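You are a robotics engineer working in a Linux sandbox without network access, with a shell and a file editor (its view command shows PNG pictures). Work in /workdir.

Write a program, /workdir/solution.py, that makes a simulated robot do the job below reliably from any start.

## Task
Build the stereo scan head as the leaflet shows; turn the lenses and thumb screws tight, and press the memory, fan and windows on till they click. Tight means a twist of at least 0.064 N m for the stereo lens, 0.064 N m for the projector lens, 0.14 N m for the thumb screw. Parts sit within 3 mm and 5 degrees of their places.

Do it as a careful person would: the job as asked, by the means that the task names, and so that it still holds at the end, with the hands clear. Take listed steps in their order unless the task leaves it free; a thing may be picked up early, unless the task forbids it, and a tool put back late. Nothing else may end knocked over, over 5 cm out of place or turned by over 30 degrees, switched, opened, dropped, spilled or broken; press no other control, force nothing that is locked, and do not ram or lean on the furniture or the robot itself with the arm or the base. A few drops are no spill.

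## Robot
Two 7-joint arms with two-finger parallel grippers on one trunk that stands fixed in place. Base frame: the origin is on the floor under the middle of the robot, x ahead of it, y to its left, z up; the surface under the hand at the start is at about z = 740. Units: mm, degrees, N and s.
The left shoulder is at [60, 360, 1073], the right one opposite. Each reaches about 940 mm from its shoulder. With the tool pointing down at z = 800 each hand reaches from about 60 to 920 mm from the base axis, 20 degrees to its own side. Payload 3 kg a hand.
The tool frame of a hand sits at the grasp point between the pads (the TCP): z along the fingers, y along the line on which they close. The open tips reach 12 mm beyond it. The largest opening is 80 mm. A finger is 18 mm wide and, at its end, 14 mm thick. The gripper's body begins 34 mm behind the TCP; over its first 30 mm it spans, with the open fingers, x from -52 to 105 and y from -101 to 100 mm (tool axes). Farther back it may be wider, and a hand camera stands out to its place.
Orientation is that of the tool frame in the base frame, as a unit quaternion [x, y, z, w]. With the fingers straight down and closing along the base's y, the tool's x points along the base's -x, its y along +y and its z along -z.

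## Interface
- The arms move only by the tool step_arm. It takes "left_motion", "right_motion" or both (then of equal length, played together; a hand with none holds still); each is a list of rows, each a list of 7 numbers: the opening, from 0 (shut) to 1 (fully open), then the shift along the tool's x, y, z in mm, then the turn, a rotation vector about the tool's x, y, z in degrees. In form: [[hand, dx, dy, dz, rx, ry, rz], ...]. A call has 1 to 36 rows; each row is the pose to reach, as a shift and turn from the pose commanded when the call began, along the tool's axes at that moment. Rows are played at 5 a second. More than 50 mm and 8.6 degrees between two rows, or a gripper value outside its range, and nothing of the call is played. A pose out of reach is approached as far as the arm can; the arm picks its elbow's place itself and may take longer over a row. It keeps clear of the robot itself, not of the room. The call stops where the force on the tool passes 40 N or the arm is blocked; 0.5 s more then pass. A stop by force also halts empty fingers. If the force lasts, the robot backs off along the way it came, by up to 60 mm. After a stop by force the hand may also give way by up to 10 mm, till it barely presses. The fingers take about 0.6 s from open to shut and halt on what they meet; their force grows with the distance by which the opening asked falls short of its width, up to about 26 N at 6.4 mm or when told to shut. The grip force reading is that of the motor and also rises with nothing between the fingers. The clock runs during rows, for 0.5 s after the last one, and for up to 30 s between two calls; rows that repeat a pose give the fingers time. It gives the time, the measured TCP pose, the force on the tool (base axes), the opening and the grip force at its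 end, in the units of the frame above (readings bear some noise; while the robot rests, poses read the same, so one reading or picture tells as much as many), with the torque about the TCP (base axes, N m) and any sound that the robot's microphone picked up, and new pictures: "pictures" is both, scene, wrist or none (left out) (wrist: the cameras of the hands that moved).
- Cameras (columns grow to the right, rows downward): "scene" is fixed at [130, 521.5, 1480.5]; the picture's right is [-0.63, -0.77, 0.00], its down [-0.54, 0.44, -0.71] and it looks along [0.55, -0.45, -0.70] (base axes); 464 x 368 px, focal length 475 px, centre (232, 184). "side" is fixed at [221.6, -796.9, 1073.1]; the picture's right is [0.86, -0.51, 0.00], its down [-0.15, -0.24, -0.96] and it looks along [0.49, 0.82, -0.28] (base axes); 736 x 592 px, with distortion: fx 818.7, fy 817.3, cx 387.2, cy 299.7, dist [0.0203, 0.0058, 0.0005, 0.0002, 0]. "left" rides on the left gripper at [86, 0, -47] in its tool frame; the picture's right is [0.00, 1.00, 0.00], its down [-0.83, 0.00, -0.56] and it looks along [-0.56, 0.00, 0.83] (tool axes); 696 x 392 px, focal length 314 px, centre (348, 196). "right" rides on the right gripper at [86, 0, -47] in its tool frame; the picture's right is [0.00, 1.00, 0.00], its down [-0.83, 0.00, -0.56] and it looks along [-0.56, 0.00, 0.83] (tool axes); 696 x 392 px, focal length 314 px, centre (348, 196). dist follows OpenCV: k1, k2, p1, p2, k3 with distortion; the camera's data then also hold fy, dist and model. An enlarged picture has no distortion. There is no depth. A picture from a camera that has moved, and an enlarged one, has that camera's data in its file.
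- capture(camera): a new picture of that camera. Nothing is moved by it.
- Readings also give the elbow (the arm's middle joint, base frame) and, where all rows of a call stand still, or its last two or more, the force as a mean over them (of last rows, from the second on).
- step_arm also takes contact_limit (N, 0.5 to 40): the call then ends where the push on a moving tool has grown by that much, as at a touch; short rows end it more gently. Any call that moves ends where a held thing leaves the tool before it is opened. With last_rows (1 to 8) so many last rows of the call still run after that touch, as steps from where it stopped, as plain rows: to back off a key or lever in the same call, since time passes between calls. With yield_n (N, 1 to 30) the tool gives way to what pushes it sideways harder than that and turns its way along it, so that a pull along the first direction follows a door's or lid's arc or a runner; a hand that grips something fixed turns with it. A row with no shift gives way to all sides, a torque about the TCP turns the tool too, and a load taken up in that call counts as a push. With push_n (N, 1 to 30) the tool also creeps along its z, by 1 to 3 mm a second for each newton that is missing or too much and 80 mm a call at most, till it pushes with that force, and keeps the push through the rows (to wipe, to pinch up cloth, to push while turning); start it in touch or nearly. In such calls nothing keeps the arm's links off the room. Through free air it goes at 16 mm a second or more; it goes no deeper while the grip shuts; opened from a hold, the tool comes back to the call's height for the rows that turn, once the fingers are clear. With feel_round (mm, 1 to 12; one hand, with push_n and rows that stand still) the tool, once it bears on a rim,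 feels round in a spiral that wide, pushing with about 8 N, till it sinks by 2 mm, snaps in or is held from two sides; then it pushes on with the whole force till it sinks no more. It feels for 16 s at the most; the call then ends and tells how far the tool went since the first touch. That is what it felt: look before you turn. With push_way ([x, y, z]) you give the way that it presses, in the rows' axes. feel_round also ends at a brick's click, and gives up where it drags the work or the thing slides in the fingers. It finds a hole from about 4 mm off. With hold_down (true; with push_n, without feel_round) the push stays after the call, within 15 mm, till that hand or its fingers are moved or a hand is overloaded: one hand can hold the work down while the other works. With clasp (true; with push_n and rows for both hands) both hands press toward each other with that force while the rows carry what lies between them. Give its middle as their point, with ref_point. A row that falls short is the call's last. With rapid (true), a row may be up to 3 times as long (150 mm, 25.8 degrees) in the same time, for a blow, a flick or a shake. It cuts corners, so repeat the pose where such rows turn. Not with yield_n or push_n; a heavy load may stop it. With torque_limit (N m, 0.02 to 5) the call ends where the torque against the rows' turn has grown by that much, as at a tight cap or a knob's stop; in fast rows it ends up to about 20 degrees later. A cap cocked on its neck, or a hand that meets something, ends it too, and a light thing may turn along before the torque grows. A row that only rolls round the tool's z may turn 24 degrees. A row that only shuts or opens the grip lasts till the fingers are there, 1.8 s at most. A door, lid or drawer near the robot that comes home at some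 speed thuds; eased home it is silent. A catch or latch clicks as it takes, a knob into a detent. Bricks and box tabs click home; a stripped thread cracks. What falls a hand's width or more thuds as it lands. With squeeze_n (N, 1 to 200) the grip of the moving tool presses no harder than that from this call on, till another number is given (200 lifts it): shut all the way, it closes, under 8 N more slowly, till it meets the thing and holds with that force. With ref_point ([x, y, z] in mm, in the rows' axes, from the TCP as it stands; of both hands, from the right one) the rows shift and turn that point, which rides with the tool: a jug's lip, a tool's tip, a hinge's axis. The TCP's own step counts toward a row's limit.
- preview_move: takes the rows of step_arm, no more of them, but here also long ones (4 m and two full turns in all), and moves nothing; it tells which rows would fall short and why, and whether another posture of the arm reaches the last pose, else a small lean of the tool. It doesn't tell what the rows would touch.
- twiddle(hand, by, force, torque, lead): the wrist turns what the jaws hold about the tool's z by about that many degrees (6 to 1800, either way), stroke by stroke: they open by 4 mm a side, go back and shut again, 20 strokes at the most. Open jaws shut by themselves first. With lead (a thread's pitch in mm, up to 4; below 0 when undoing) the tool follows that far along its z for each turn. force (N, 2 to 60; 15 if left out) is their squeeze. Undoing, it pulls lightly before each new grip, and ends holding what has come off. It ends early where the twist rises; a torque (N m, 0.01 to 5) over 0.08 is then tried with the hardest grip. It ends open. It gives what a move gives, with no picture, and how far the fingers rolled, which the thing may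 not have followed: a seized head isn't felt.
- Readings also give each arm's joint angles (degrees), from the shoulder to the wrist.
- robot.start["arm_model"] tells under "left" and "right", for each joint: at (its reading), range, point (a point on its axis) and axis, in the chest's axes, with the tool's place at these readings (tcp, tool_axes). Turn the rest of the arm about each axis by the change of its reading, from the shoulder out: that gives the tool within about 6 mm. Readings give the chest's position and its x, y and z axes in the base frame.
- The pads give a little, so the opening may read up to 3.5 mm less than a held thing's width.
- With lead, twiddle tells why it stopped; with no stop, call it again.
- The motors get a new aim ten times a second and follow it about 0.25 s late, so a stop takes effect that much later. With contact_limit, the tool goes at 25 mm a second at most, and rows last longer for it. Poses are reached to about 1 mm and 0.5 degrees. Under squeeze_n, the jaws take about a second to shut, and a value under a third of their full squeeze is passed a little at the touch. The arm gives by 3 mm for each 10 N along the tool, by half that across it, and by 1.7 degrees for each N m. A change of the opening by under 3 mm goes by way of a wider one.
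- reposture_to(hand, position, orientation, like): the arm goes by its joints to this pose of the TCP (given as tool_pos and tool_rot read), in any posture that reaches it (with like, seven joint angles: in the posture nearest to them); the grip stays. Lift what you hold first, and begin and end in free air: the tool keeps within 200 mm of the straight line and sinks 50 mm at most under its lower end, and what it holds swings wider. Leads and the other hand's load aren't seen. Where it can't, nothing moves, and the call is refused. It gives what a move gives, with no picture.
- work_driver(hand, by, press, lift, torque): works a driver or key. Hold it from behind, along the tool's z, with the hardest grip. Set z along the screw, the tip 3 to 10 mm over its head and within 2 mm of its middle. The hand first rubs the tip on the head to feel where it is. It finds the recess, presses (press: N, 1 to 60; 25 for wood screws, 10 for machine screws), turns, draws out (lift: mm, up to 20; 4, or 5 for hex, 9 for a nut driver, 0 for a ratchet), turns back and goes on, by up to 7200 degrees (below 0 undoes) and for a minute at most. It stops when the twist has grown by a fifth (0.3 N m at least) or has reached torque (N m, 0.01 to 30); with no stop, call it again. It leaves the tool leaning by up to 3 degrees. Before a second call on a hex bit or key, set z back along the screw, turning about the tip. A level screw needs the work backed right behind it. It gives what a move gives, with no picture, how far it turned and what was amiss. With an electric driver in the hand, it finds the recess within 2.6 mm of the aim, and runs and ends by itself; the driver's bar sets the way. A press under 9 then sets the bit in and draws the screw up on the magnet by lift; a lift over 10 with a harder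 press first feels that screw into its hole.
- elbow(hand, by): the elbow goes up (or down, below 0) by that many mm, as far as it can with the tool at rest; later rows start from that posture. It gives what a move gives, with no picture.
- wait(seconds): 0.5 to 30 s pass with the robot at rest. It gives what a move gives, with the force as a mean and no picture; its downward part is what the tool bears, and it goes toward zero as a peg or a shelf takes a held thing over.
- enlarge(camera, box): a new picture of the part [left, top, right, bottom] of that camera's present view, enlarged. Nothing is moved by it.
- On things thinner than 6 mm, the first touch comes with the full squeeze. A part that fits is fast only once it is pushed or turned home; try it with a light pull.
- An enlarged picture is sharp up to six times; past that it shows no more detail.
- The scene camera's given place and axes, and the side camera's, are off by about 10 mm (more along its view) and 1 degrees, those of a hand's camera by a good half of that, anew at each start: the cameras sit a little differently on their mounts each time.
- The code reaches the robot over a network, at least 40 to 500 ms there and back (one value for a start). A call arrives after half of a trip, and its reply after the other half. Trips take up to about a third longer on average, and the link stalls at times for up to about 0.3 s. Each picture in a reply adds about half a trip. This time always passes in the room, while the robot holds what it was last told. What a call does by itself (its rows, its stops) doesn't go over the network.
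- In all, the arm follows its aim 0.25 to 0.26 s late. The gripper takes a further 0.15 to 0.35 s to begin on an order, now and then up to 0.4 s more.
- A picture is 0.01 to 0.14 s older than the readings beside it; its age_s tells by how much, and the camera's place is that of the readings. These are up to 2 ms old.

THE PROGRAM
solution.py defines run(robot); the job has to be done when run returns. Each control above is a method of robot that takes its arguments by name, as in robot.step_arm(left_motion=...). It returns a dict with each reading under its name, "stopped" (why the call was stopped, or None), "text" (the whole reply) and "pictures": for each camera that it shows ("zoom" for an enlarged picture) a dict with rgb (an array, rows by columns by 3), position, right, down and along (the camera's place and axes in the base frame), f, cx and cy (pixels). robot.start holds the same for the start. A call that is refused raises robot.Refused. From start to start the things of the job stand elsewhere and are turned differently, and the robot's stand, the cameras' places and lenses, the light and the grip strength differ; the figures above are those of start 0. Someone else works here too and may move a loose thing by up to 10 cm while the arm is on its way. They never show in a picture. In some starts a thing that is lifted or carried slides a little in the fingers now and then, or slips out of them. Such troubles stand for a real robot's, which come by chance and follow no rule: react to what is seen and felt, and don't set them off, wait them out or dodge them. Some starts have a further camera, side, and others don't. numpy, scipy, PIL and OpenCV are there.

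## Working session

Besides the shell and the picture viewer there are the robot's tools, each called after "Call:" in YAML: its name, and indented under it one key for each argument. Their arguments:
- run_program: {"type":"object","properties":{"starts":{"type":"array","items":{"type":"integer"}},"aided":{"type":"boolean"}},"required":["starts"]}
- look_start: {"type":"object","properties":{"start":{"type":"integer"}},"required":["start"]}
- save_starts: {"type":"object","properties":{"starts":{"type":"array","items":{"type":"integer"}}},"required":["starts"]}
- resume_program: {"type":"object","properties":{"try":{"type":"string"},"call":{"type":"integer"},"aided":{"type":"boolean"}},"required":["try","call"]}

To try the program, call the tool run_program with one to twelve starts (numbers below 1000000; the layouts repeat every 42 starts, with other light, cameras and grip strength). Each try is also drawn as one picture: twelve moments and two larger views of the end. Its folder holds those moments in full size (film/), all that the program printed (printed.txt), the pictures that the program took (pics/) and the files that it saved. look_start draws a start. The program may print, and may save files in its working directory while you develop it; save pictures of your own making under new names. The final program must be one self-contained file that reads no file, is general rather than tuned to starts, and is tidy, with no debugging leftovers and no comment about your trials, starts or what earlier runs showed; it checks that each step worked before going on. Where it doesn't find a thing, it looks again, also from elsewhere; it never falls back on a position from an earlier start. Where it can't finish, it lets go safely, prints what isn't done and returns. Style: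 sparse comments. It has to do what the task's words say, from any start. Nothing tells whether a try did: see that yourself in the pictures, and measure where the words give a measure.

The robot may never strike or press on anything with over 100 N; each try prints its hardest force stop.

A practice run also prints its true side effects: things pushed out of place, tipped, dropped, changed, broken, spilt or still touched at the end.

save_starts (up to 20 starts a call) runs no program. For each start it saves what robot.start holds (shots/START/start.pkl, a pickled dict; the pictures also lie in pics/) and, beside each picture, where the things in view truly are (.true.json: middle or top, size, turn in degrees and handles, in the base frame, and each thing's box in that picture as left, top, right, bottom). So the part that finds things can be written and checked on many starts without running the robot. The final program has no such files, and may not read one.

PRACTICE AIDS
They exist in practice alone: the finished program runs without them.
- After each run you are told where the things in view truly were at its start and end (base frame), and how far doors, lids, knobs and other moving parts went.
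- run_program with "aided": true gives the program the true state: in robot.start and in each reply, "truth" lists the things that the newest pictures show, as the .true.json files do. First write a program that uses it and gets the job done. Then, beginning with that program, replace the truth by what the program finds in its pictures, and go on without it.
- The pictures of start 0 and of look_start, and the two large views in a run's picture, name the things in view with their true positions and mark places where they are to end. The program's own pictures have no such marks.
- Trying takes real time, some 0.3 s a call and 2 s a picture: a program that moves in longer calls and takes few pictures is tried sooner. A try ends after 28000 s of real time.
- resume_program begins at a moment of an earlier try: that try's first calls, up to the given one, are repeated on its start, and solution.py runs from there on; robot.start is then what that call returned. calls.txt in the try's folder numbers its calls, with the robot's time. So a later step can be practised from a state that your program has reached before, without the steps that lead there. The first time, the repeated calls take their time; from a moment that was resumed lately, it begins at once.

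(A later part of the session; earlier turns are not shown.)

Call:
run_program:
  starts: [300,304,308,312,316,320,324,328,332,336]

```text
start 300: the program ran to its end; ended at 1957 s after 610 calls; force stops 0; side effects: none; picture: runs/053_start300/film.png
truly, at the start (base frame, mm): scanner chassis middle [662.0, -6.0, 782.0], turned -92.0 degrees; processor board middle [792.0, 172.0, 746.0], turned -110.0 degrees; copper heat sink middle [582.0, 212.0, 750.0], turned -111.0 degrees; camera module middle [522.0, -227.0, 756.0], turned -96.0 degrees; camera module middle [569.0, -280.0, 756.0], turned -68.0 degrees; pattern projector middle [556.0, -388.0, 755.0], turned -66.0 degrees; stripe slide middle [694.0, -411.0, 748.0], turned -87.0 degrees; texture camera middle [600.0, -329.0, 768.0], turned -112.0 degrees; drying cartridge middle [690.0, -305.0, 755.0], turned -98.0 degrees; scanner cover middle [836.0, -84.0, 776.0], turned -105.0 degrees; cooling fan middle [562.0, 276.0, 746.0], turned -82.0 degrees; memory module middle [838.0, 293.0, 770.0], turned -76.0 degrees; stereo lens middle [656.0, -244.0, 757.0], turned -74.0 degrees; stereo lens middle [679.0, -346.0, 757.0], turned -88.0 degrees; projector lens middle [707.0, -246.0, 757.0], turned -96.0 degrees; thumb screw middle [820.0, 367.0, 758.0], turned -76.0 degrees
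truly, at the end (base frame, mm): scanner chassis middle [661.0, -6.0, 782.0], turned -92.0 degrees; processor board middle [662.0, 56.0, 771.0], turned -92.0 degrees; copper heat sink middle [663.0, 69.0, 779.0], turned -92.0 degrees; camera module middle [665.0, 119.0, 772.0], turned -92.0 degrees; camera module middle [657.0, -131.0, 772.0], turned -92.0 degrees; pattern projector middle [660.0, -24.0, 771.0], turned -91.0 degrees; stripe slide middle [660.0, -24.0, 787.0], turned -91.0 degrees; texture camera middle [659.0, -64.0, 784.0], turned -92.0 degrees; drying cartridge middle [658.0, -95.0, 771.0], turned -85.0 degrees; scanner cover middle [660.0, -6.0, 792.0], turned -92.0 degrees; cooling fan middle [663.0, 69.0, 791.0], turned -92.0 degrees; memory module middle [662.0, 34.0, 779.0], turned -92.0 degrees; stereo lens middle [665.0, 119.0, 801.0], turned -30.0 degrees; stereo lens middle [657.0, -131.0, 801.0], turned -60.0 degrees; projector lens middle [660.0, -24.0, 797.0], turned -23.0 degrees; thumb screw middle [666.0, 164.0, 829.0], turned -135.0 degrees
The scan head is built.

start 304: the program ran to its end; ended at 1982 s after 683 calls; force stops 0; side effects: none; picture: runs/053_start304/film.png
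truly, at the start (base frame, mm): scanner chassis middle [665.0, 29.0, 782.0], turned -88.0 degrees; processor board middle [665.0, 310.0, 746.0], turned -59.0 degrees; copper heat sink middle [545.0, 211.0, 750.0], turned -90.0 degrees; camera module middle [662.0, -266.0, 756.0], turned -115.0 degrees; camera module middle [688.0, -330.0, 756.0], turned -92.0 degrees; pattern projector middle [555.0, -390.0, 755.0], turned -118.0 degrees; stripe slide middle [535.0, -314.0, 748.0], turned -96.0 degrees; texture camera middle [737.0, -339.0, 768.0], turned -101.0 degrees; drying cartridge middle [755.0, -424.0, 755.0], turned -67.0 degrees; scanner cover middle [808.0, 14.0, 776.0], turned -73.0 degrees; cooling fan middle [561.0, 285.0, 746.0], turned -107.0 degrees; memory module middle [831.0, 288.0, 770.0], turned -86.0 degrees; stereo lens middle [559.0, -188.0, 757.0], turned -92.0 degrees; stereo lens middle [793.0, -285.0, 757.0], turned -100.0 degrees; projector lens middle [714.0, -263.0, 757.0], turned -99.0 degrees; thumb screw middle [825.0, 364.0, 758.0], turned -86.0 degrees
truly, at the end (base frame, mm): scanner chassis middle [665.0, 29.0, 782.0], turned -88.0 degrees; processor board middle [663.0, 91.0, 771.0], turned -88.0 degrees; copper heat sink middle [663.0, 104.0, 779.0], turned -88.0 degrees; camera module middle [661.0, 154.0, 772.0], turned -88.0 degrees; camera module middle [670.0, -96.0, 772.0], turned -87.0 degrees; pattern projector middle [666.0, 11.0, 771.0], turned -88.0 degrees; stripe slide middle [666.0, 11.0, 787.0], turned -88.0 degrees; texture camera middle [667.0, -29.0, 784.0], turned -88.0 degrees; drying cartridge middle [668.0, -60.0, 771.0], turned -50.0 degrees; scanner cover middle [664.0, 29.0, 792.0], turned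 -88.0 degrees; cooling fan middle [663.0, 104.0, 791.0], turned -88.0 degrees; memory module middle [664.0, 69.0, 779.0], turned -88.0 degrees; stereo lens middle [661.0, 154.0, 801.0], turned -58.0 degrees; stereo lens middle [670.0, -96.0, 801.0], turned -82.0 degrees; projector lens middle [666.0, 11.0, 797.0], turned -82.0 degrees; thumb screw middle [671.0, -141.0, 829.0], turned -173.0 degrees
Looking again, because the stripe slide is not where it was.
The scan head is built.

start 308: the program ran to its end; ended at 1898 s after 661 calls; force stops 0; side effects: none; picture: runs/053_start308/film.png
truly, at the start (base frame, mm): scanner chassis middle [709.0, -21.0, 782.0], turned -89.0 degrees; processor board middle [582.0, 135.0, 746.0], turned -51.0 degrees; copper heat sink middle [603.0, 253.0, 750.0], turned -109.0 degrees; camera module middle [584.0, -206.0, 756.0], turned -90.0 degrees; camera module middle [674.0, -326.0, 756.0], turned -91.0 degrees; pattern projector middle [625.0, -396.0, 755.0], turned -97.0 degrees; stripe slide middle [570.0, -386.0, 748.0], turned -106.0 degrees; texture camera middle [819.0, -259.0, 768.0], turned -108.0 degrees; drying cartridge middle [739.0, -372.0, 755.0], turned -115.0 degrees; scanner cover middle [863.0, -10.0, 776.0], turned -94.0 degrees; cooling fan middle [571.0, 308.0, 746.0], turned -108.0 degrees; memory module middle [849.0, 276.0, 770.0], turned -65.0 degrees; stereo lens middle [525.0, -148.0, 757.0], turned -117.0 degrees; stereo lens middle [726.0, -252.0, 757.0], turned -92.0 degrees; projector lens middle [617.0, -126.0, 757.0], turned -98.0 degrees; thumb screw middle [817.0, 345.0, 758.0], turned -65.0 degrees
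truly, at the end (base frame, mm): scanner chassis middle [710.0, -22.0, 782.0], turned -89.0 degrees; processor board middle [709.0, 41.0, 771.0], turned -89.0 degrees; copper heat sink middle [709.0, 54.0, 779.0], turned -89.0 degrees; camera module middle [707.0, 104.0, 772.0], turned -89.0 degrees; camera module middle [713.0, -147.0, 772.0], turned -89.0 degrees; pattern projector middle [710.0, -39.0, 771.0], turned -89.0 degrees; stripe slide middle [711.0, -39.0, 787.0], turned -89.0 degrees; texture camera middle [711.0, -80.0, 784.0], turned -89.0 degrees; drying cartridge middle [711.0, -111.0, 771.0], turned -83.0 degrees; scanner cover middle [710.0, -21.0, 792.0], turned -89.0 degrees; cooling fan middle [709.0, 54.0, 791.0], turned -89.0 degrees; memory module middle [709.0, 19.0, 778.0], turned -89.0 degrees; stereo lens middle [707.0, 104.0, 801.0], turned -100.0 degrees; stereo lens middle [713.0, -147.0, 801.0], turned -92.0 degrees; projector lens middle [710.0, -39.0, 797.0], turned -80.0 degrees; thumb screw middle [706.0, 148.0, 829.0], turned -107.0 degrees
Looking again, because the cover has left the fingers.
The scan head is built.

start 312: the program ran to its end; ended at 1988 s after 726 calls; force stops 0; side effects: none; picture: runs/053_start312/film.png
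truly, at the start (base frame, mm): scanner chassis middle [652.0, -11.0, 782.0], turned -106.0 degrees; processor board middle [659.0, 246.0, 746.0], turned -81.0 degrees; copper heat sink middle [589.0, 226.0, 750.0], turned -64.0 degrees; camera module middle [560.0, -240.0, 756.0], turned -74.0 degrees; camera module middle [600.0, -303.0, 756.0], turned -56.0 degrees; pattern projector middle [563.0, -407.0, 755.0], turned -116.0 degrees; stripe slide middle [730.0, -322.0, 748.0], turned -96.0 degrees; texture camera middle [652.0, -335.0, 768.0], turned -53.0 degrees; drying cartridge middle [851.0, -364.0, 755.0], turned -73.0 degrees; scanner cover middle [827.0, -66.0, 776.0], turned -78.0 degrees; cooling fan middle [592.0, 284.0, 746.0], turned -83.0 degrees; memory module middle [837.0, 195.0, 770.0], turned -71.0 degrees; stereo lens middle [660.0, -268.0, 757.0], turned -93.0 degrees; stereo lens middle [530.0, -306.0, 757.0], turned -56.0 degrees; projector lens middle [709.0, -252.0, 757.0], turned -91.0 degrees; thumb screw middle [812.0, 267.0, 758.0], turned -71.0 degrees
truly, at the end (base frame, mm): scanner chassis middle [651.0, -11.0, 782.0], turned -106.0 degrees; processor board middle [667.0, 49.0, 771.0], turned -106.0 degrees; copper heat sink middle [671.0, 61.0, 779.0], turned -106.0 degrees; camera module middle [685.0, 109.0, 772.0], turned -105.0 degrees; camera module middle [617.0, -131.0, 772.0], turned -106.0 degrees; pattern projector middle [646.0, -28.0, 771.0], turned -105.0 degrees; texture camera middle [635.0, -67.0, 784.0], turned -106.0 degrees; drying cartridge middle [626.0, -97.0, 771.0], turned 15.0 degrees; scanner cover middle [650.0, -11.0, 792.0], turned -106.0 degrees; cooling fan middle [671.0, 61.0, 791.0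], turned -106.0 degrees; memory module middle [661.0, 28.0, 779.0], turned -106.0 degrees; stereo lens middle [685.0, 109.0, 801.0], turned -61.0 degrees; stereo lens middle [617.0, -131.0, 801.0], turned -43.0 degrees; projector lens middle [646.0, -28.0, 797.0], turned -75.0 degrees; thumb screw middle [697.0, 152.0, 829.0], turned -115.0 degrees; thumb screw middle [604.0, -175.0, 829.0], turned -145.0 degrees
Looking again, because the drying cartridge has left the fingers.
The scan head is built.

start 316: the program ran to its end; ended at 1755 s after 608 calls; force stops 0; side effects: none; picture: runs/053_start316/film.png
truly, at the start (base frame, mm): scanner chassis middle [643.0, 0.0, 782.0], turned -90.0 degrees; processor board middle [682.0, 273.0, 746.0], turned -76.0 degrees; copper heat sink middle [593.0, 249.0, 750.0], turned -115.0 degrees; camera module middle [535.0, -161.0, 756.0], turned -81.0 degrees; camera module middle [605.0, -230.0, 756.0], turned -99.0 degrees; pattern projector middle [613.0, -413.0, 755.0], turned -82.0 degrees; stripe slide middle [763.0, -307.0, 748.0], turned -64.0 degrees; texture camera middle [785.0, -183.0, 768.0], turned -95.0 degrees; drying cartridge middle [800.0, -356.0, 755.0], turned -98.0 degrees; scanner cover middle [783.0, 32.0, 776.0], turned -86.0 degrees; cooling fan middle [541.0, 319.0, 746.0], turned -92.0 degrees; memory module middle [849.0, 295.0, 770.0], turned -89.0 degrees; stereo lens middle [670.0, -260.0, 757.0], turned -109.0 degrees; stereo lens middle [536.0, -245.0, 757.0], turned -59.0 degrees; projector lens middle [800.0, -228.0, 757.0], turned -83.0 degrees; thumb screw middle [848.0, 371.0, 758.0], turned -89.0 degrees
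truly, at the end (base frame, mm): scanner chassis middle [643.0, 0.0, 782.0], turned -90.0 degrees; processor board middle [643.0, 62.0, 771.0], turned -90.0 degrees; copper heat sink middle [643.0, 75.0, 779.0], turned -90.0 degrees; camera module middle [644.0, 125.0, 772.0], turned -90.0 degrees; camera module middle [642.0, -125.0, 772.0], turned -90.0 degrees; pattern projector middle [643.0, -18.0, 771.0], turned -90.0 degrees; stripe slide middle [643.0, -18.0, 787.0], turned -89.0 degrees; texture camera middle [643.0, -58.0, 784.0], turned -90.0 degrees; drying cartridge middle [643.0, -89.0, 771.0], turned -69.0 degrees; scanner cover middle [643.0, 0.0, 792.0], turned -90.0 degrees; cooling fan middle [643.0, 75.0, 791.0], turned -90.0 degrees; memory module middle [643.0, 40.0, 779.0], turned -90.0 degrees; stereo lens middle [642.0, -125.0, 801.0], turned -95.0 degrees; stereo lens middle [644.0, 125.0, 801.0], turned -28.0 degrees; projector lens middle [643.0, -18.0, 797.0], turned -80.0 degrees; thumb screw middle [644.0, 170.0, 829.0], turned -147.0 degrees
The scan head is built.

start 320: the program ran to its end; ended at 1878 s after 682 calls; force stops 0; side effects: none; picture: runs/053_start320/film.png
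truly, at the start (base frame, mm): scanner chassis middle [689.0, -15.0, 782.0], turned -83.0 degrees; processor board middle [679.0, 278.0, 746.0], turned -89.0 degrees; copper heat sink middle [567.0, 175.0, 750.0], turned -69.0 degrees; camera module middle [589.0, -136.0, 756.0], turned -64.0 degrees; camera module middle [619.0, -253.0, 756.0], turned -57.0 degrees; pattern projector middle [601.0, -427.0, 755.0], turned -120.0 degrees; stripe slide middle [785.0, -423.0, 748.0], turned -110.0 degrees; texture camera middle [666.0, -335.0, 768.0], turned -92.0 degrees; drying cartridge middle [733.0, -330.0, 755.0], turned -93.0 degrees; scanner cover middle [841.0, -17.0, 776.0], turned -92.0 degrees; cooling fan middle [558.0, 255.0, 746.0], turned -94.0 degrees; memory module middle [902.0, 274.0, 770.0], turned -58.0 degrees; stereo lens middle [690.0, -259.0, 757.0], turned -60.0 degrees; stereo lens middle [542.0, -234.0, 757.0], turned -93.0 degrees; projector lens middle [816.0, -254.0, 757.0], turned -109.0 degrees; thumb screw middle [862.0, 338.0, 758.0], turned -58.0 degrees
truly, at the end (base frame, mm): scanner chassis middle [689.0, -15.0, 782.0], turned -83.0 degrees; processor board middle [682.0, 47.0, 771.0], turned -83.0 degrees; copper heat sink middle [681.0, 60.0, 779.0], turned -83.0 degrees; camera module middle [675.0, 109.0, 772.0], turned -82.0 degrees; camera module middle [704.0, -139.0, 772.0], turned -83.0 degrees; pattern projector middle [692.0, -33.0, 771.0], turned -83.0 degrees; stripe slide middle [692.0, -33.0, 787.0], turned -81.0 degrees; texture camera middle [696.0, -72.0, 784.0], turned -84.0 degrees; drying cartridge middle [700.0, -103.0, 771.0], turned -63.0 degrees; scanner cover middle [690.0, -15.0, 792.0], turned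 -83.0 degrees; cooling fan middle [681.0, 60.0, 791.0], turned -84.0 degrees; memory module middle [685.0, 25.0, 779.0], turned -83.0 degrees; stereo lens middle [704.0, -139.0, 801.0], turned -54.0 degrees; stereo lens middle [675.0, 109.0, 801.0], turned -69.0 degrees; projector lens middle [692.0, -33.0, 797.0], turned -100.0 degrees; thumb screw middle [669.0, 154.0, 829.0], turned -118.0 degrees
The scan head is built.

start 324: the program ran to its end; ended at 1906 s after 687 calls; force stops 0; side effects: none; picture: runs/053_start324/film.png
truly, at the start (base frame, mm): scanner chassis middle [669.0, 7.0, 782.0], turned -82.0 degrees; processor board middle [545.0, 155.0, 746.0], turned -93.0 degrees; copper heat sink middle [544.0, 235.0, 750.0], turned -124.0 degrees; camera module middle [535.0, -186.0, 756.0], turned -77.0 degrees; camera module middle [566.0, -269.0, 756.0], turned -112.0 degrees; pattern projector middle [567.0, -430.0, 755.0], turned -117.0 degrees; stripe slide middle [574.0, -363.0, 748.0], turned -71.0 degrees; texture camera middle [739.0, -333.0, 768.0], turned -68.0 degrees; drying cartridge middle [696.0, -348.0, 755.0], turned -112.0 degrees; scanner cover middle [821.0, 37.0, 776.0], turned -81.0 degrees; cooling fan middle [624.0, 333.0, 746.0], turned -86.0 degrees; memory module middle [883.0, 287.0, 770.0], turned -78.0 degrees; stereo lens middle [566.0, -118.0, 757.0], turned -121.0 degrees; stereo lens middle [685.0, -278.0, 757.0], turned -103.0 degrees; projector lens middle [763.0, -268.0, 757.0], turned -100.0 degrees; thumb screw middle [867.0, 361.0, 758.0], turned -78.0 degrees
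truly, at the end (base frame, mm): scanner chassis middle [669.0, 7.0, 782.0], turned -81.0 degrees; processor board middle [659.0, 68.0, 771.0], turned -81.0 degrees; copper heat sink middle [657.0, 81.0, 779.0], turned -81.0 degrees; camera module middle [650.0, 130.0, 772.0], turned -81.0 degrees; camera module middle [687.0, -117.0, 772.0], turned -81.0 degrees; pattern projector middle [671.0, -11.0, 771.0], turned -81.0 degrees; stripe slide middle [671.0, -11.0, 787.0], turned -80.0 degrees; texture camera middle [677.0, -51.0, 784.0], turned -82.0 degrees; drying cartridge middle [682.0, -81.0, 771.0], turned -58.0 degrees; scanner cover middle [668.0, 7.0, 792.0], turned -82.0 degrees; cooling fan middle [657.0, 81.0, 791.0], turned -82.0 degrees; memory module middle [662.0, 46.0, 779.0], turned -82.0 degrees; stereo lens middle [650.0, 130.0, 801.0], turned -95.0 degrees; stereo lens middle [687.0, -117.0, 801.0], turned -92.0 degrees; projector lens middle [671.0, -11.0, 797.0], turned -75.0 degrees; thumb screw middle [643.0, 175.0, 829.0], turned -150.0 degrees
Looking again, because the thumb screw has left the fingers.
The scan head is built.

start 328: the program ran to its end; ended at 2087 s after 660 calls; force stops 0; side effects: none; picture: runs/053_start328/film.png
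truly, at the start (base frame, mm): scanner chassis middle [646.0, -11.0, 782.0], turned -73.0 degrees; processor board middle [683.0, 288.0, 746.0], turned -95.0 degrees; copper heat sink middle [524.0, 216.0, 750.0], turned -116.0 degrees; camera module middle [558.0, -245.0, 756.0], turned -93.0 degrees; camera module middle [552.0, -295.0, 756.0], turned -87.0 degrees; pattern projector middle [599.0, -385.0, 755.0], turned -74.0 degrees; stripe slide middle [803.0, -335.0, 748.0], turned -121.0 degrees; texture camera middle [802.0, -234.0, 768.0], turned -97.0 degrees; drying cartridge middle [798.0, -376.0, 755.0], turned -99.0 degrees; scanner cover middle [837.0, -18.0, 776.0], turned -100.0 degrees; cooling fan middle [593.0, 306.0, 746.0], turned -72.0 degrees; memory module middle [864.0, 222.0, 770.0], turned -76.0 degrees; stereo lens middle [643.0, -261.0, 757.0], turned -86.0 degrees; stereo lens middle [680.0, -323.0, 757.0], turned -95.0 degrees; projector lens middle [728.0, -246.0, 757.0], turned -106.0 degrees; thumb screw middle [845.0, 295.0, 758.0], turned -76.0 degrees
truly, at the end (base frame, mm): scanner chassis middle [644.0, -11.0, 782.0], turned -73.0 degrees; processor board middle [626.0, 48.0, 771.0], turned -73.0 degrees; copper heat sink middle [622.0, 60.0, 779.0], turned -73.0 degrees; camera module middle [608.0, 108.0, 772.0], turned -73.0 degrees; camera module middle [682.0, -130.0, 772.0], turned -72.0 degrees; pattern projector middle [650.0, -28.0, 771.0], turned -73.0 degrees; stripe slide middle [650.0, -28.0, 787.0], turned -72.0 degrees; texture camera middle [661.0, -66.0, 784.0], turned -73.0 degrees; drying cartridge middle [671.0, -96.0, 771.0], turned -59.0 degrees; scanner cover middle [644.0, -11.0, 792.0], turned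 -73.0 degrees; cooling fan middle [622.0, 60.0, 791.0], turned -73.0 degrees; memory module middle [632.0, 27.0, 779.0], turned -73.0 degrees; stereo lens middle [608.0, 108.0, 801.0], turned -55.0 degrees; stereo lens middle [682.0, -130.0, 801.0], turned -76.0 degrees; projector lens middle [650.0, -28.0, 797.0], turned -102.0 degrees; thumb screw middle [594.0, 151.0, 829.0], turned -159.0 degrees
Looking again, because the processor board is not where it was.
Looking again, because the fan has left the fingers.
The scan head is built.

start 332: the program ran to its end; ended at 2620 s after 820 calls; force stops 0; side effects: none; picture: runs/053_start332/film.png
truly, at the start (base frame, mm): scanner chassis middle [691.0, -18.0, 782.0], turned -93.0 degrees; processor board middle [690.0, 234.0, 746.0], turned -98.0 degrees; copper heat sink middle [607.0, 156.0, 750.0], turned -112.0 degrees; camera module middle [531.0, -246.0, 756.0], turned -104.0 degrees; camera module middle [582.0, -184.0, 756.0], turned -115.0 degrees; pattern projector middle [721.0, -438.0, 755.0], turned -106.0 degrees; stripe slide middle [557.0, -333.0, 748.0], turned -76.0 degrees; texture camera middle [824.0, -306.0, 768.0], turned -93.0 degrees; drying cartridge middle [770.0, -368.0, 755.0], turned -111.0 degrees; scanner cover middle [801.0, -46.0, 776.0], turned -89.0 degrees; cooling fan middle [597.0, 234.0, 746.0], turned -57.0 degrees; memory module middle [891.0, 200.0, 770.0], turned -121.0 degrees; stereo lens middle [666.0, -264.0, 757.0], turned -105.0 degrees; stereo lens middle [675.0, -335.0, 757.0], turned -61.0 degrees; projector lens middle [778.0, -285.0, 757.0], turned -110.0 degrees; thumb screw middle [930.0, 265.0, 758.0], turned -121.0 degrees
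truly, at the end (base frame, mm): scanner chassis middle [692.0, -18.0, 782.0], turned -93.0 degrees; processor board middle [695.0, 43.0, 771.0], turned -93.0 degrees; copper heat sink middle [696.0, 56.0, 779.0], turned -93.0 degrees; camera module middle [685.0, -143.0, 772.0], turned -92.0 degrees; camera module middle [699.0, 106.0, 772.0], turned -92.0 degrees; pattern projector middle [691.0, -36.0, 771.0], turned -93.0 degrees; stripe slide middle [691.0, -36.0, 787.0], turned -91.0 degrees; texture camera middle [689.0, -76.0, 784.0], turned -93.0 degrees; drying cartridge middle [687.0, -107.0, 771.0], turned -84.0 degrees; scanner cover middle [692.0, -18.0, 792.0], turned -93.0 degrees; cooling fan middle [696.0, 56.0, 791.0], turned -93.0 degrees; memory module middle [694.0, 21.0, 779.0], turned -93.0 degrees; stereo lens middle [699.0, 106.0, 801.0], turned -77.0 degrees; stereo lens middle [685.0, -143.0, 801.0], turned -33.0 degrees; projector lens middle [691.0, -36.0, 797.0], turned -141.0 degrees; thumb screw middle [683.0, -188.0, 829.0], turned 147.0 degrees
Looking again, because the processor board is not where it was.
Looking again, because the fingers met something at the processor board.
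Looking again, because the processor board has left the fingers.
Looking again, because the heat sink has left the fingers.
Looking again, because the pattern projector has left the fingers.
Looking again, because the green window has left the fingers.
Looking again, because the red window has left the fingers.
The scan head is built.

start 336: the program ran to its end; ended at 2035 s after 720 calls; force stops 0; side effects: none; picture: runs/053_start336/film.png
truly, at the start (base frame, mm): scanner chassis middle [696.0, 22.0, 782.0], turned -97.0 degrees; processor board middle [798.0, 236.0, 746.0], turned -90.0 degrees; copper heat sink middle [526.0, 221.0, 750.0], turned -88.0 degrees; camera module middle [567.0, -158.0, 756.0], turned -91.0 degrees; camera module middle [574.0, -298.0, 756.0], turned -72.0 degrees; pattern projector middle [528.0, -381.0, 755.0], turned -105.0 degrees; stripe slide middle [627.0, -260.0, 748.0], turned -71.0 degrees; texture camera middle [815.0, -314.0, 768.0], turned -99.0 degrees; drying cartridge middle [636.0, -390.0, 755.0], turned -91.0 degrees; scanner cover middle [858.0, -13.0, 776.0], turned -99.0 degrees; cooling fan middle [674.0, 274.0, 746.0], turned -79.0 degrees; memory module middle [874.0, 284.0, 770.0], turned -98.0 degrees; stereo lens middle [685.0, -259.0, 757.0], turned -107.0 degrees; stereo lens middle [667.0, -332.0, 757.0], turned -110.0 degrees; projector lens middle [781.0, -250.0, 757.0], turned -111.0 degrees; thumb screw middle [884.0, 360.0, 758.0], turned -98.0 degrees
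truly, at the end (base frame, mm): scanner chassis middle [696.0, 21.0, 782.0], turned -97.0 degrees; processor board middle [704.0, 83.0, 771.0], turned -97.0 degrees; copper heat sink middle [706.0, 96.0, 779.0], turned -97.0 degrees; camera module middle [712.0, 145.0, 772.0], turned -97.0 degrees; camera module middle [680.0, -103.0, 772.0], turned -98.0 degrees; pattern projector middle [694.0, 4.0, 771.0], turned -97.0 degrees; stripe slide middle [694.0, 4.0, 787.0], turned 83.0 degrees; texture camera middle [689.0, -36.0, 784.0], turned -97.0 degrees; drying cartridge middle [684.0, -67.0, 771.0], turned -53.0 degrees; scanner cover middle [696.0, 21.0, 792.0], turned -97.0 degrees; cooling fan middle [706.0, 96.0, 791.0], turned -97.0 degrees; memory module middle [701.0, 61.0, 779.0], turned -98.0 degrees; stereo lens middle [712.0, 145.0, 801.0], turned -100.0 degrees; stereo lens middle [680.0, -103.0, 801.0], turned -88.0 degrees; projector lens middle [694.0, 4.0, 797.0], turned -102.0 degrees; thumb screw middle [717.0, 190.0, 829.0], turned 141.0 degrees
Looking again, because the heat sink is not where it was.
Looking again, because the camera module has left the fingers.
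Looking again, because the stripe slide has left the fingers.
The scan head is built.
```

```bash
cd /workdir; ls runs/053_start312 runs/053_start312/film; ls runs/053_start312/pics | wc -l; ls runs/053_start312/pics | grep png | tr '\n' ' '; tail -5 runs/053_start312/calls.txt; cmp solution.py runs/053_start312/solution.py && echo same
python3 - <<'EOF'
import cv2,glob,numpy as np
ims=[]
for d in sorted(glob.glob('/workdir/runs/053_start*')):
    a=cv2.imread(sorted(glob.glob(d+'/film/*.png'))[-1])
    hsv=cv2.cvtColor(a,cv2.COLOR_BGR2HSV)
    print(d,a.shape)
    cv2.putText(a,d[-3:],(5,25),0,0.9,(0,255,255),2); ims.append(cv2.resize(a,(464,368)))
ims+= [ims[0]*0]*2
cv2.imwrite('/workdir/pics/end053.png',np.vstack([np.hstack(ims[i:i+4]) for i in (0,4,8)]))
EOF
```

```text
runs/053_start312:
calls.txt
film
film.png
pics
printed.txt
solution.py

runs/053_start312/film:
00_0s.png
01_55s.png
02_120s.png
03_196s.png
04_307s.png
05_427s.png
06_683s.png
07_906s.png
08_1118s.png
09_1385s.png
10_1636s.png
11_1988s.png
294
000_left.png 000_right.png 000_scene.png 000_side.png 005_left.png 007_left.png 010_left.png 012_left.png 015_left.png 017_left.png 020_left.png 022_left.png 026_right.png 028_right.png 031_right.png 033_right.png 036_right.png 038_right.png 041_right.png 043_right.png 047_zoom.png 050_left.png 054_left.png 055_zoom.png 066_zoom.png 069_zoom.png 074_zoom.png 077_zoom.png 078_zoom.png 088_zoom.png 091_zoom.png 093_zoom.png 098_zoom.png 101_zoom.png 102_zoom.png 114_zoom.png 116_zoom.png 123_left.png 127_left.png 128_zoom.png 138_zoom.png 142_zoom.png 145_zoom.png 149_zoom.png 150_zoom.png 160_zoom.png 162_zoom.png 168_zoom.png 171_zoom.png 172_zoom.png 187_zoom.png 189_zoom.png 196_zoom.png 199_zoom.png 200_zoom.png 211_zoom.png 213_zoom.png 215_zoom.png 223_zoom.png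 226_zoom.png 227_zoom.png 239_zoom.png 241_zoom.png 249_zoom.png 252_zoom.png 253_zoom.png 261_zoom.png 291_zoom.png 293_zoom.png 297_zoom.png 300_zoom.png 301_zoom.png 315_zoom.png 346_zoom.png 349_zoom.png 357_zoom.png 360_zoom.png 361_zoom.png 369_zoom.png 399_zoom.png 401_zoom.png 406_zoom.png 412_right.png 414_right.png 416_right.png 418_zoom.png 420_zoom.png 423_zoom.png 425_zoom.png 430_zoom.png 433_zoom.png 437_zoom.png 439_zoom.png 446_zoom.png 448_zoom.png 456_zoom.png 459_zoom.png 463_zoom.png 464_zoom.png 474_zoom.png 476_zoom.png 482_zoom.png 485_zoom.png 486_zoom.png 500_zoom.png 502_right.png 504_right.png 506_right.png 517_right.png 521_right.png 524_right.png 538_right.png 541_zoom.png 545_zoom.png 548_zoom.png 549_zoom.png 556_zoom.png 606_zoom.png 608_zoom.png 612_zoom.png 616_zoom.png 617_zoom.png 627_zoom.png 680_zoom.png 683_zoom.png 690_zoom.png 693_zoom.png 694_zoom.png 703_zoom.png 705_zoom.png 710_zoom.png 714_zoom.png 715_zoom.png 721_zoom.png 725_zoom.png 726_zoom.png 741_zoom.png 743_zoom.png 749_zoom.png 753_zoom.png 754_zoom.png 765_zoom.png 767_zoom.png 772_zoom.png 776_zoom.png 777_zoom.png 788_zoom.png 722 1980.0 s step_arm
723 1981.6 s step_arm
724 1983.6 s step_arm
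725 1983.8 s enlarge
726 1987.7 s step_arm
same
/workdir/runs/053_start300 (400, 640, 3)
/workdir/runs/053_start304 (400, 640, 3)
/workdir/runs/053_start308 (400, 640, 3)
/workdir/runs/053_start312 (400, 640, 3)
/workdir/runs/053_start316 (400, 640, 3)
/workdir/runs/053_start320 (400, 640, 3)
/workdir/runs/053_start324 (400, 640, 3)
/workdir/runs/053_start328 (400, 640, 3)
/workdir/runs/053_start332 (400, 640, 3)
/workdir/runs/053_start336 (400, 640, 3)
```

View /workdir/pics/end053.png

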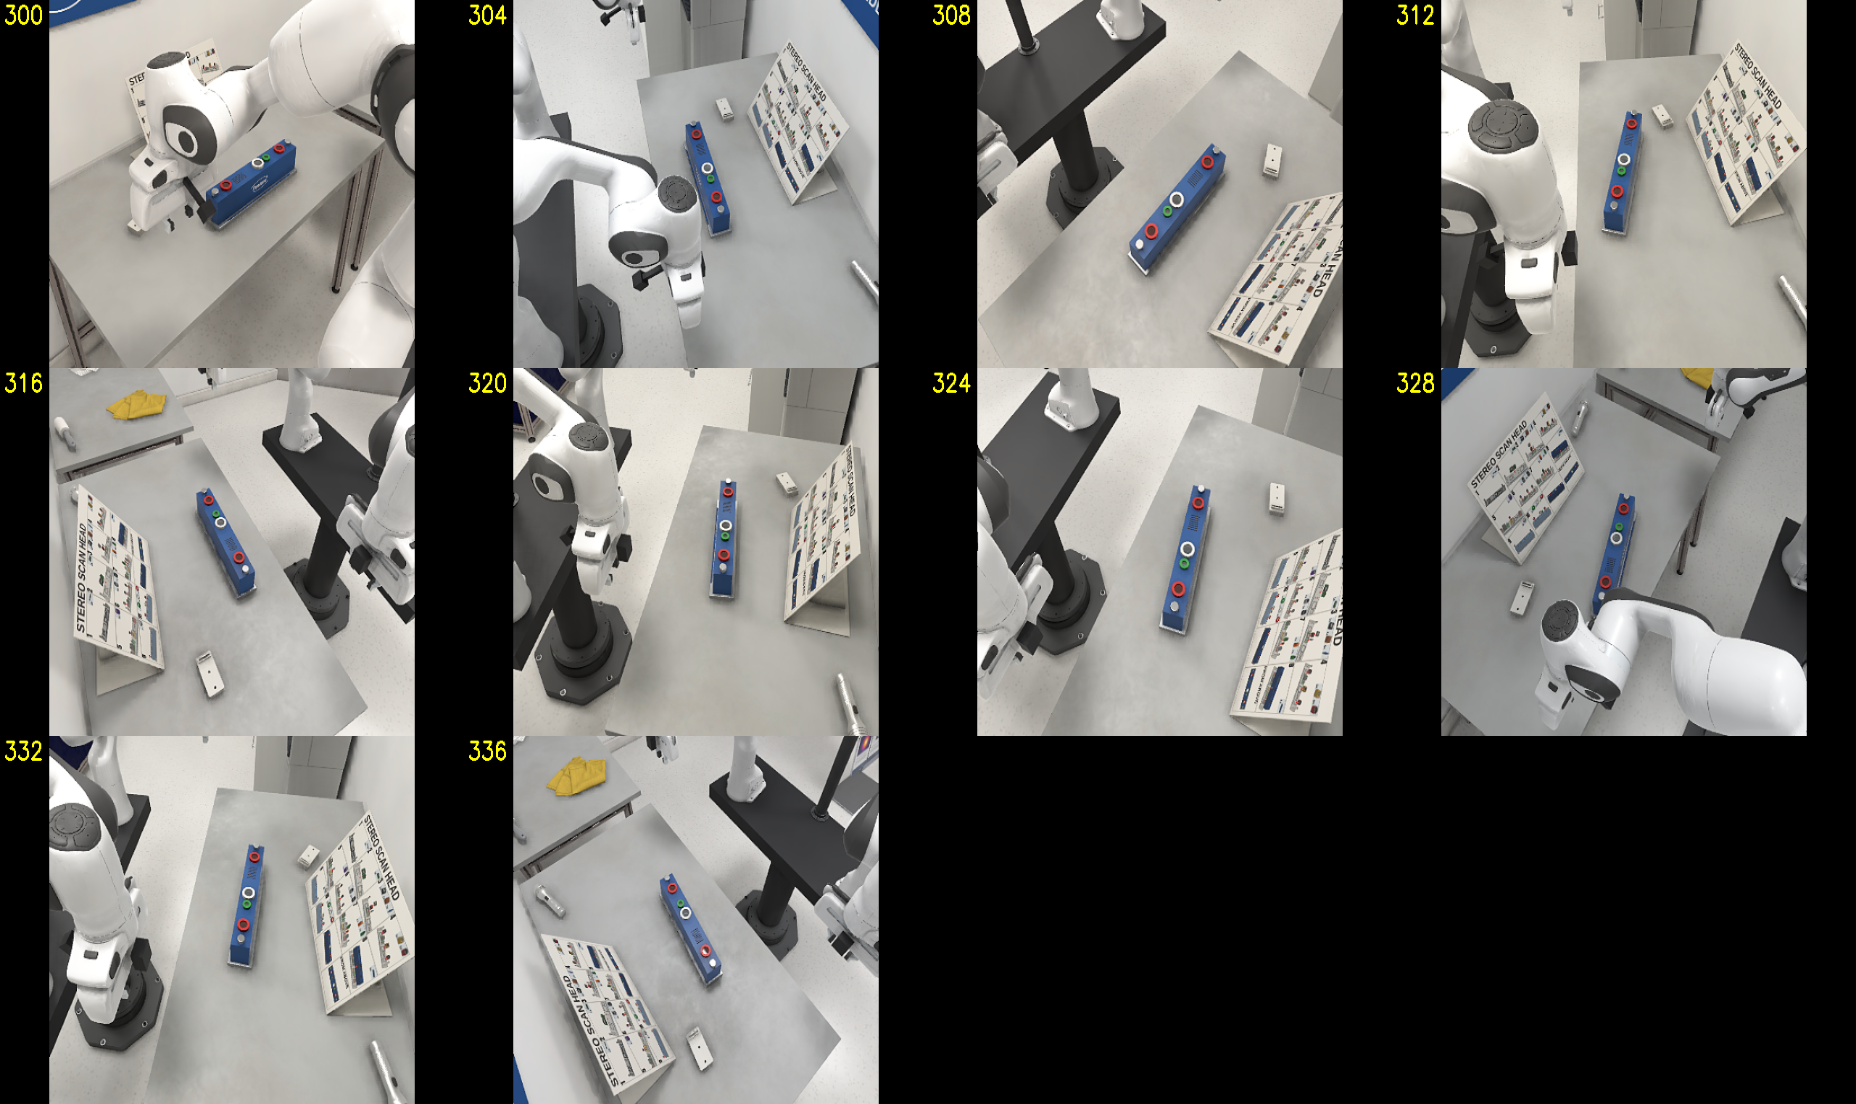

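```bash
cd /workdir && python3 - <<'EOF'
import cv2,glob,numpy as np,json,os
def pick(d, target):
    out=[]
    for f in sorted(glob.glob(d+'/pics/*_zoom.png')):
        out.append(f)
    return out
rows=[]
for s in (312,336):
    d=f'runs/053_start{s}'
    calls=[l.split() for l in open(d+'/calls.txt') if l[0].isdigit()]
    first=[i for i,c in enumerate(calls) if c[-1]=='twiddle'][0]
    n=sum(c[-1]=='enlarge' for c in calls[:first])
    fs=sorted(glob.glob(d+'/pics/*_zoom.png'))[n-7:n]
    ims=[]
    for f in fs:
        a=cv2.imread(f); h,w=a.shape[:2]; a=cv2.resize(a[:,(w-h)//2:(w+h)//2],(270,270),interpolation=cv2.INTER_AREA)
        cv2.putText(a,f'{s} '+os.path.basename(f)[:3],(5,20),0,0.6,(0,255,255),2); ims.append(a)
    rows.append(np.hstack(ims))
cv2.imwrite('pics/slide053.png',np.vstack(rows))
EOF
grep -n "^SLIDE" -A3 src/c_things.py
```

```text
56:SLIDE = Kind('stripe slide', [rod(7, 1, 14.8), ring(5.5, 15)],
57-             180, ('purple', 9, 0.15), (0, 7.5, 15, 14, 14), gap=1.0)
58-LENS = Kind('stereo lens', [rod(14.9, 3.6, 34), ring(12.2, 34)],
59-            0, ('black', 20, 0.4), (0, 21, 34, 29.5, 29.5), [rod(12.5, 0, 3.6)])
```

View /workdir/pics/slide053.png

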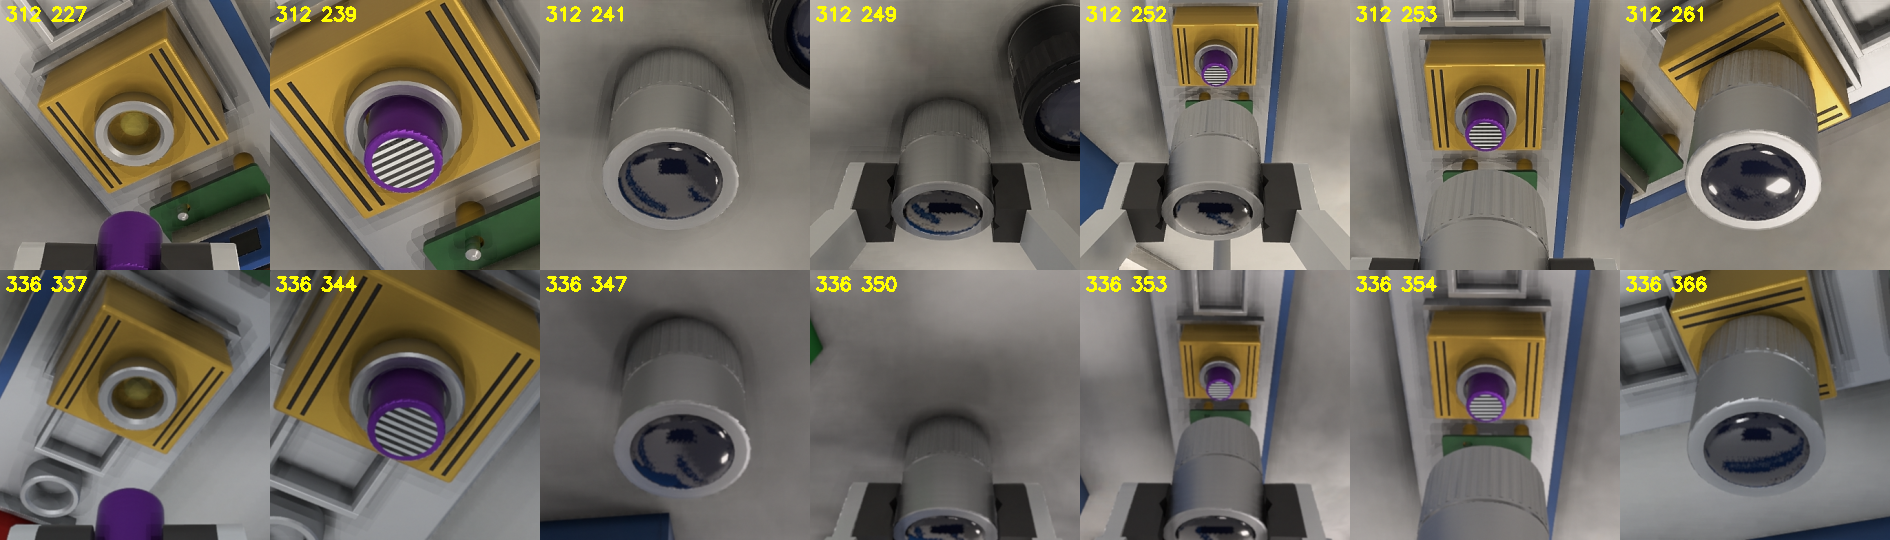

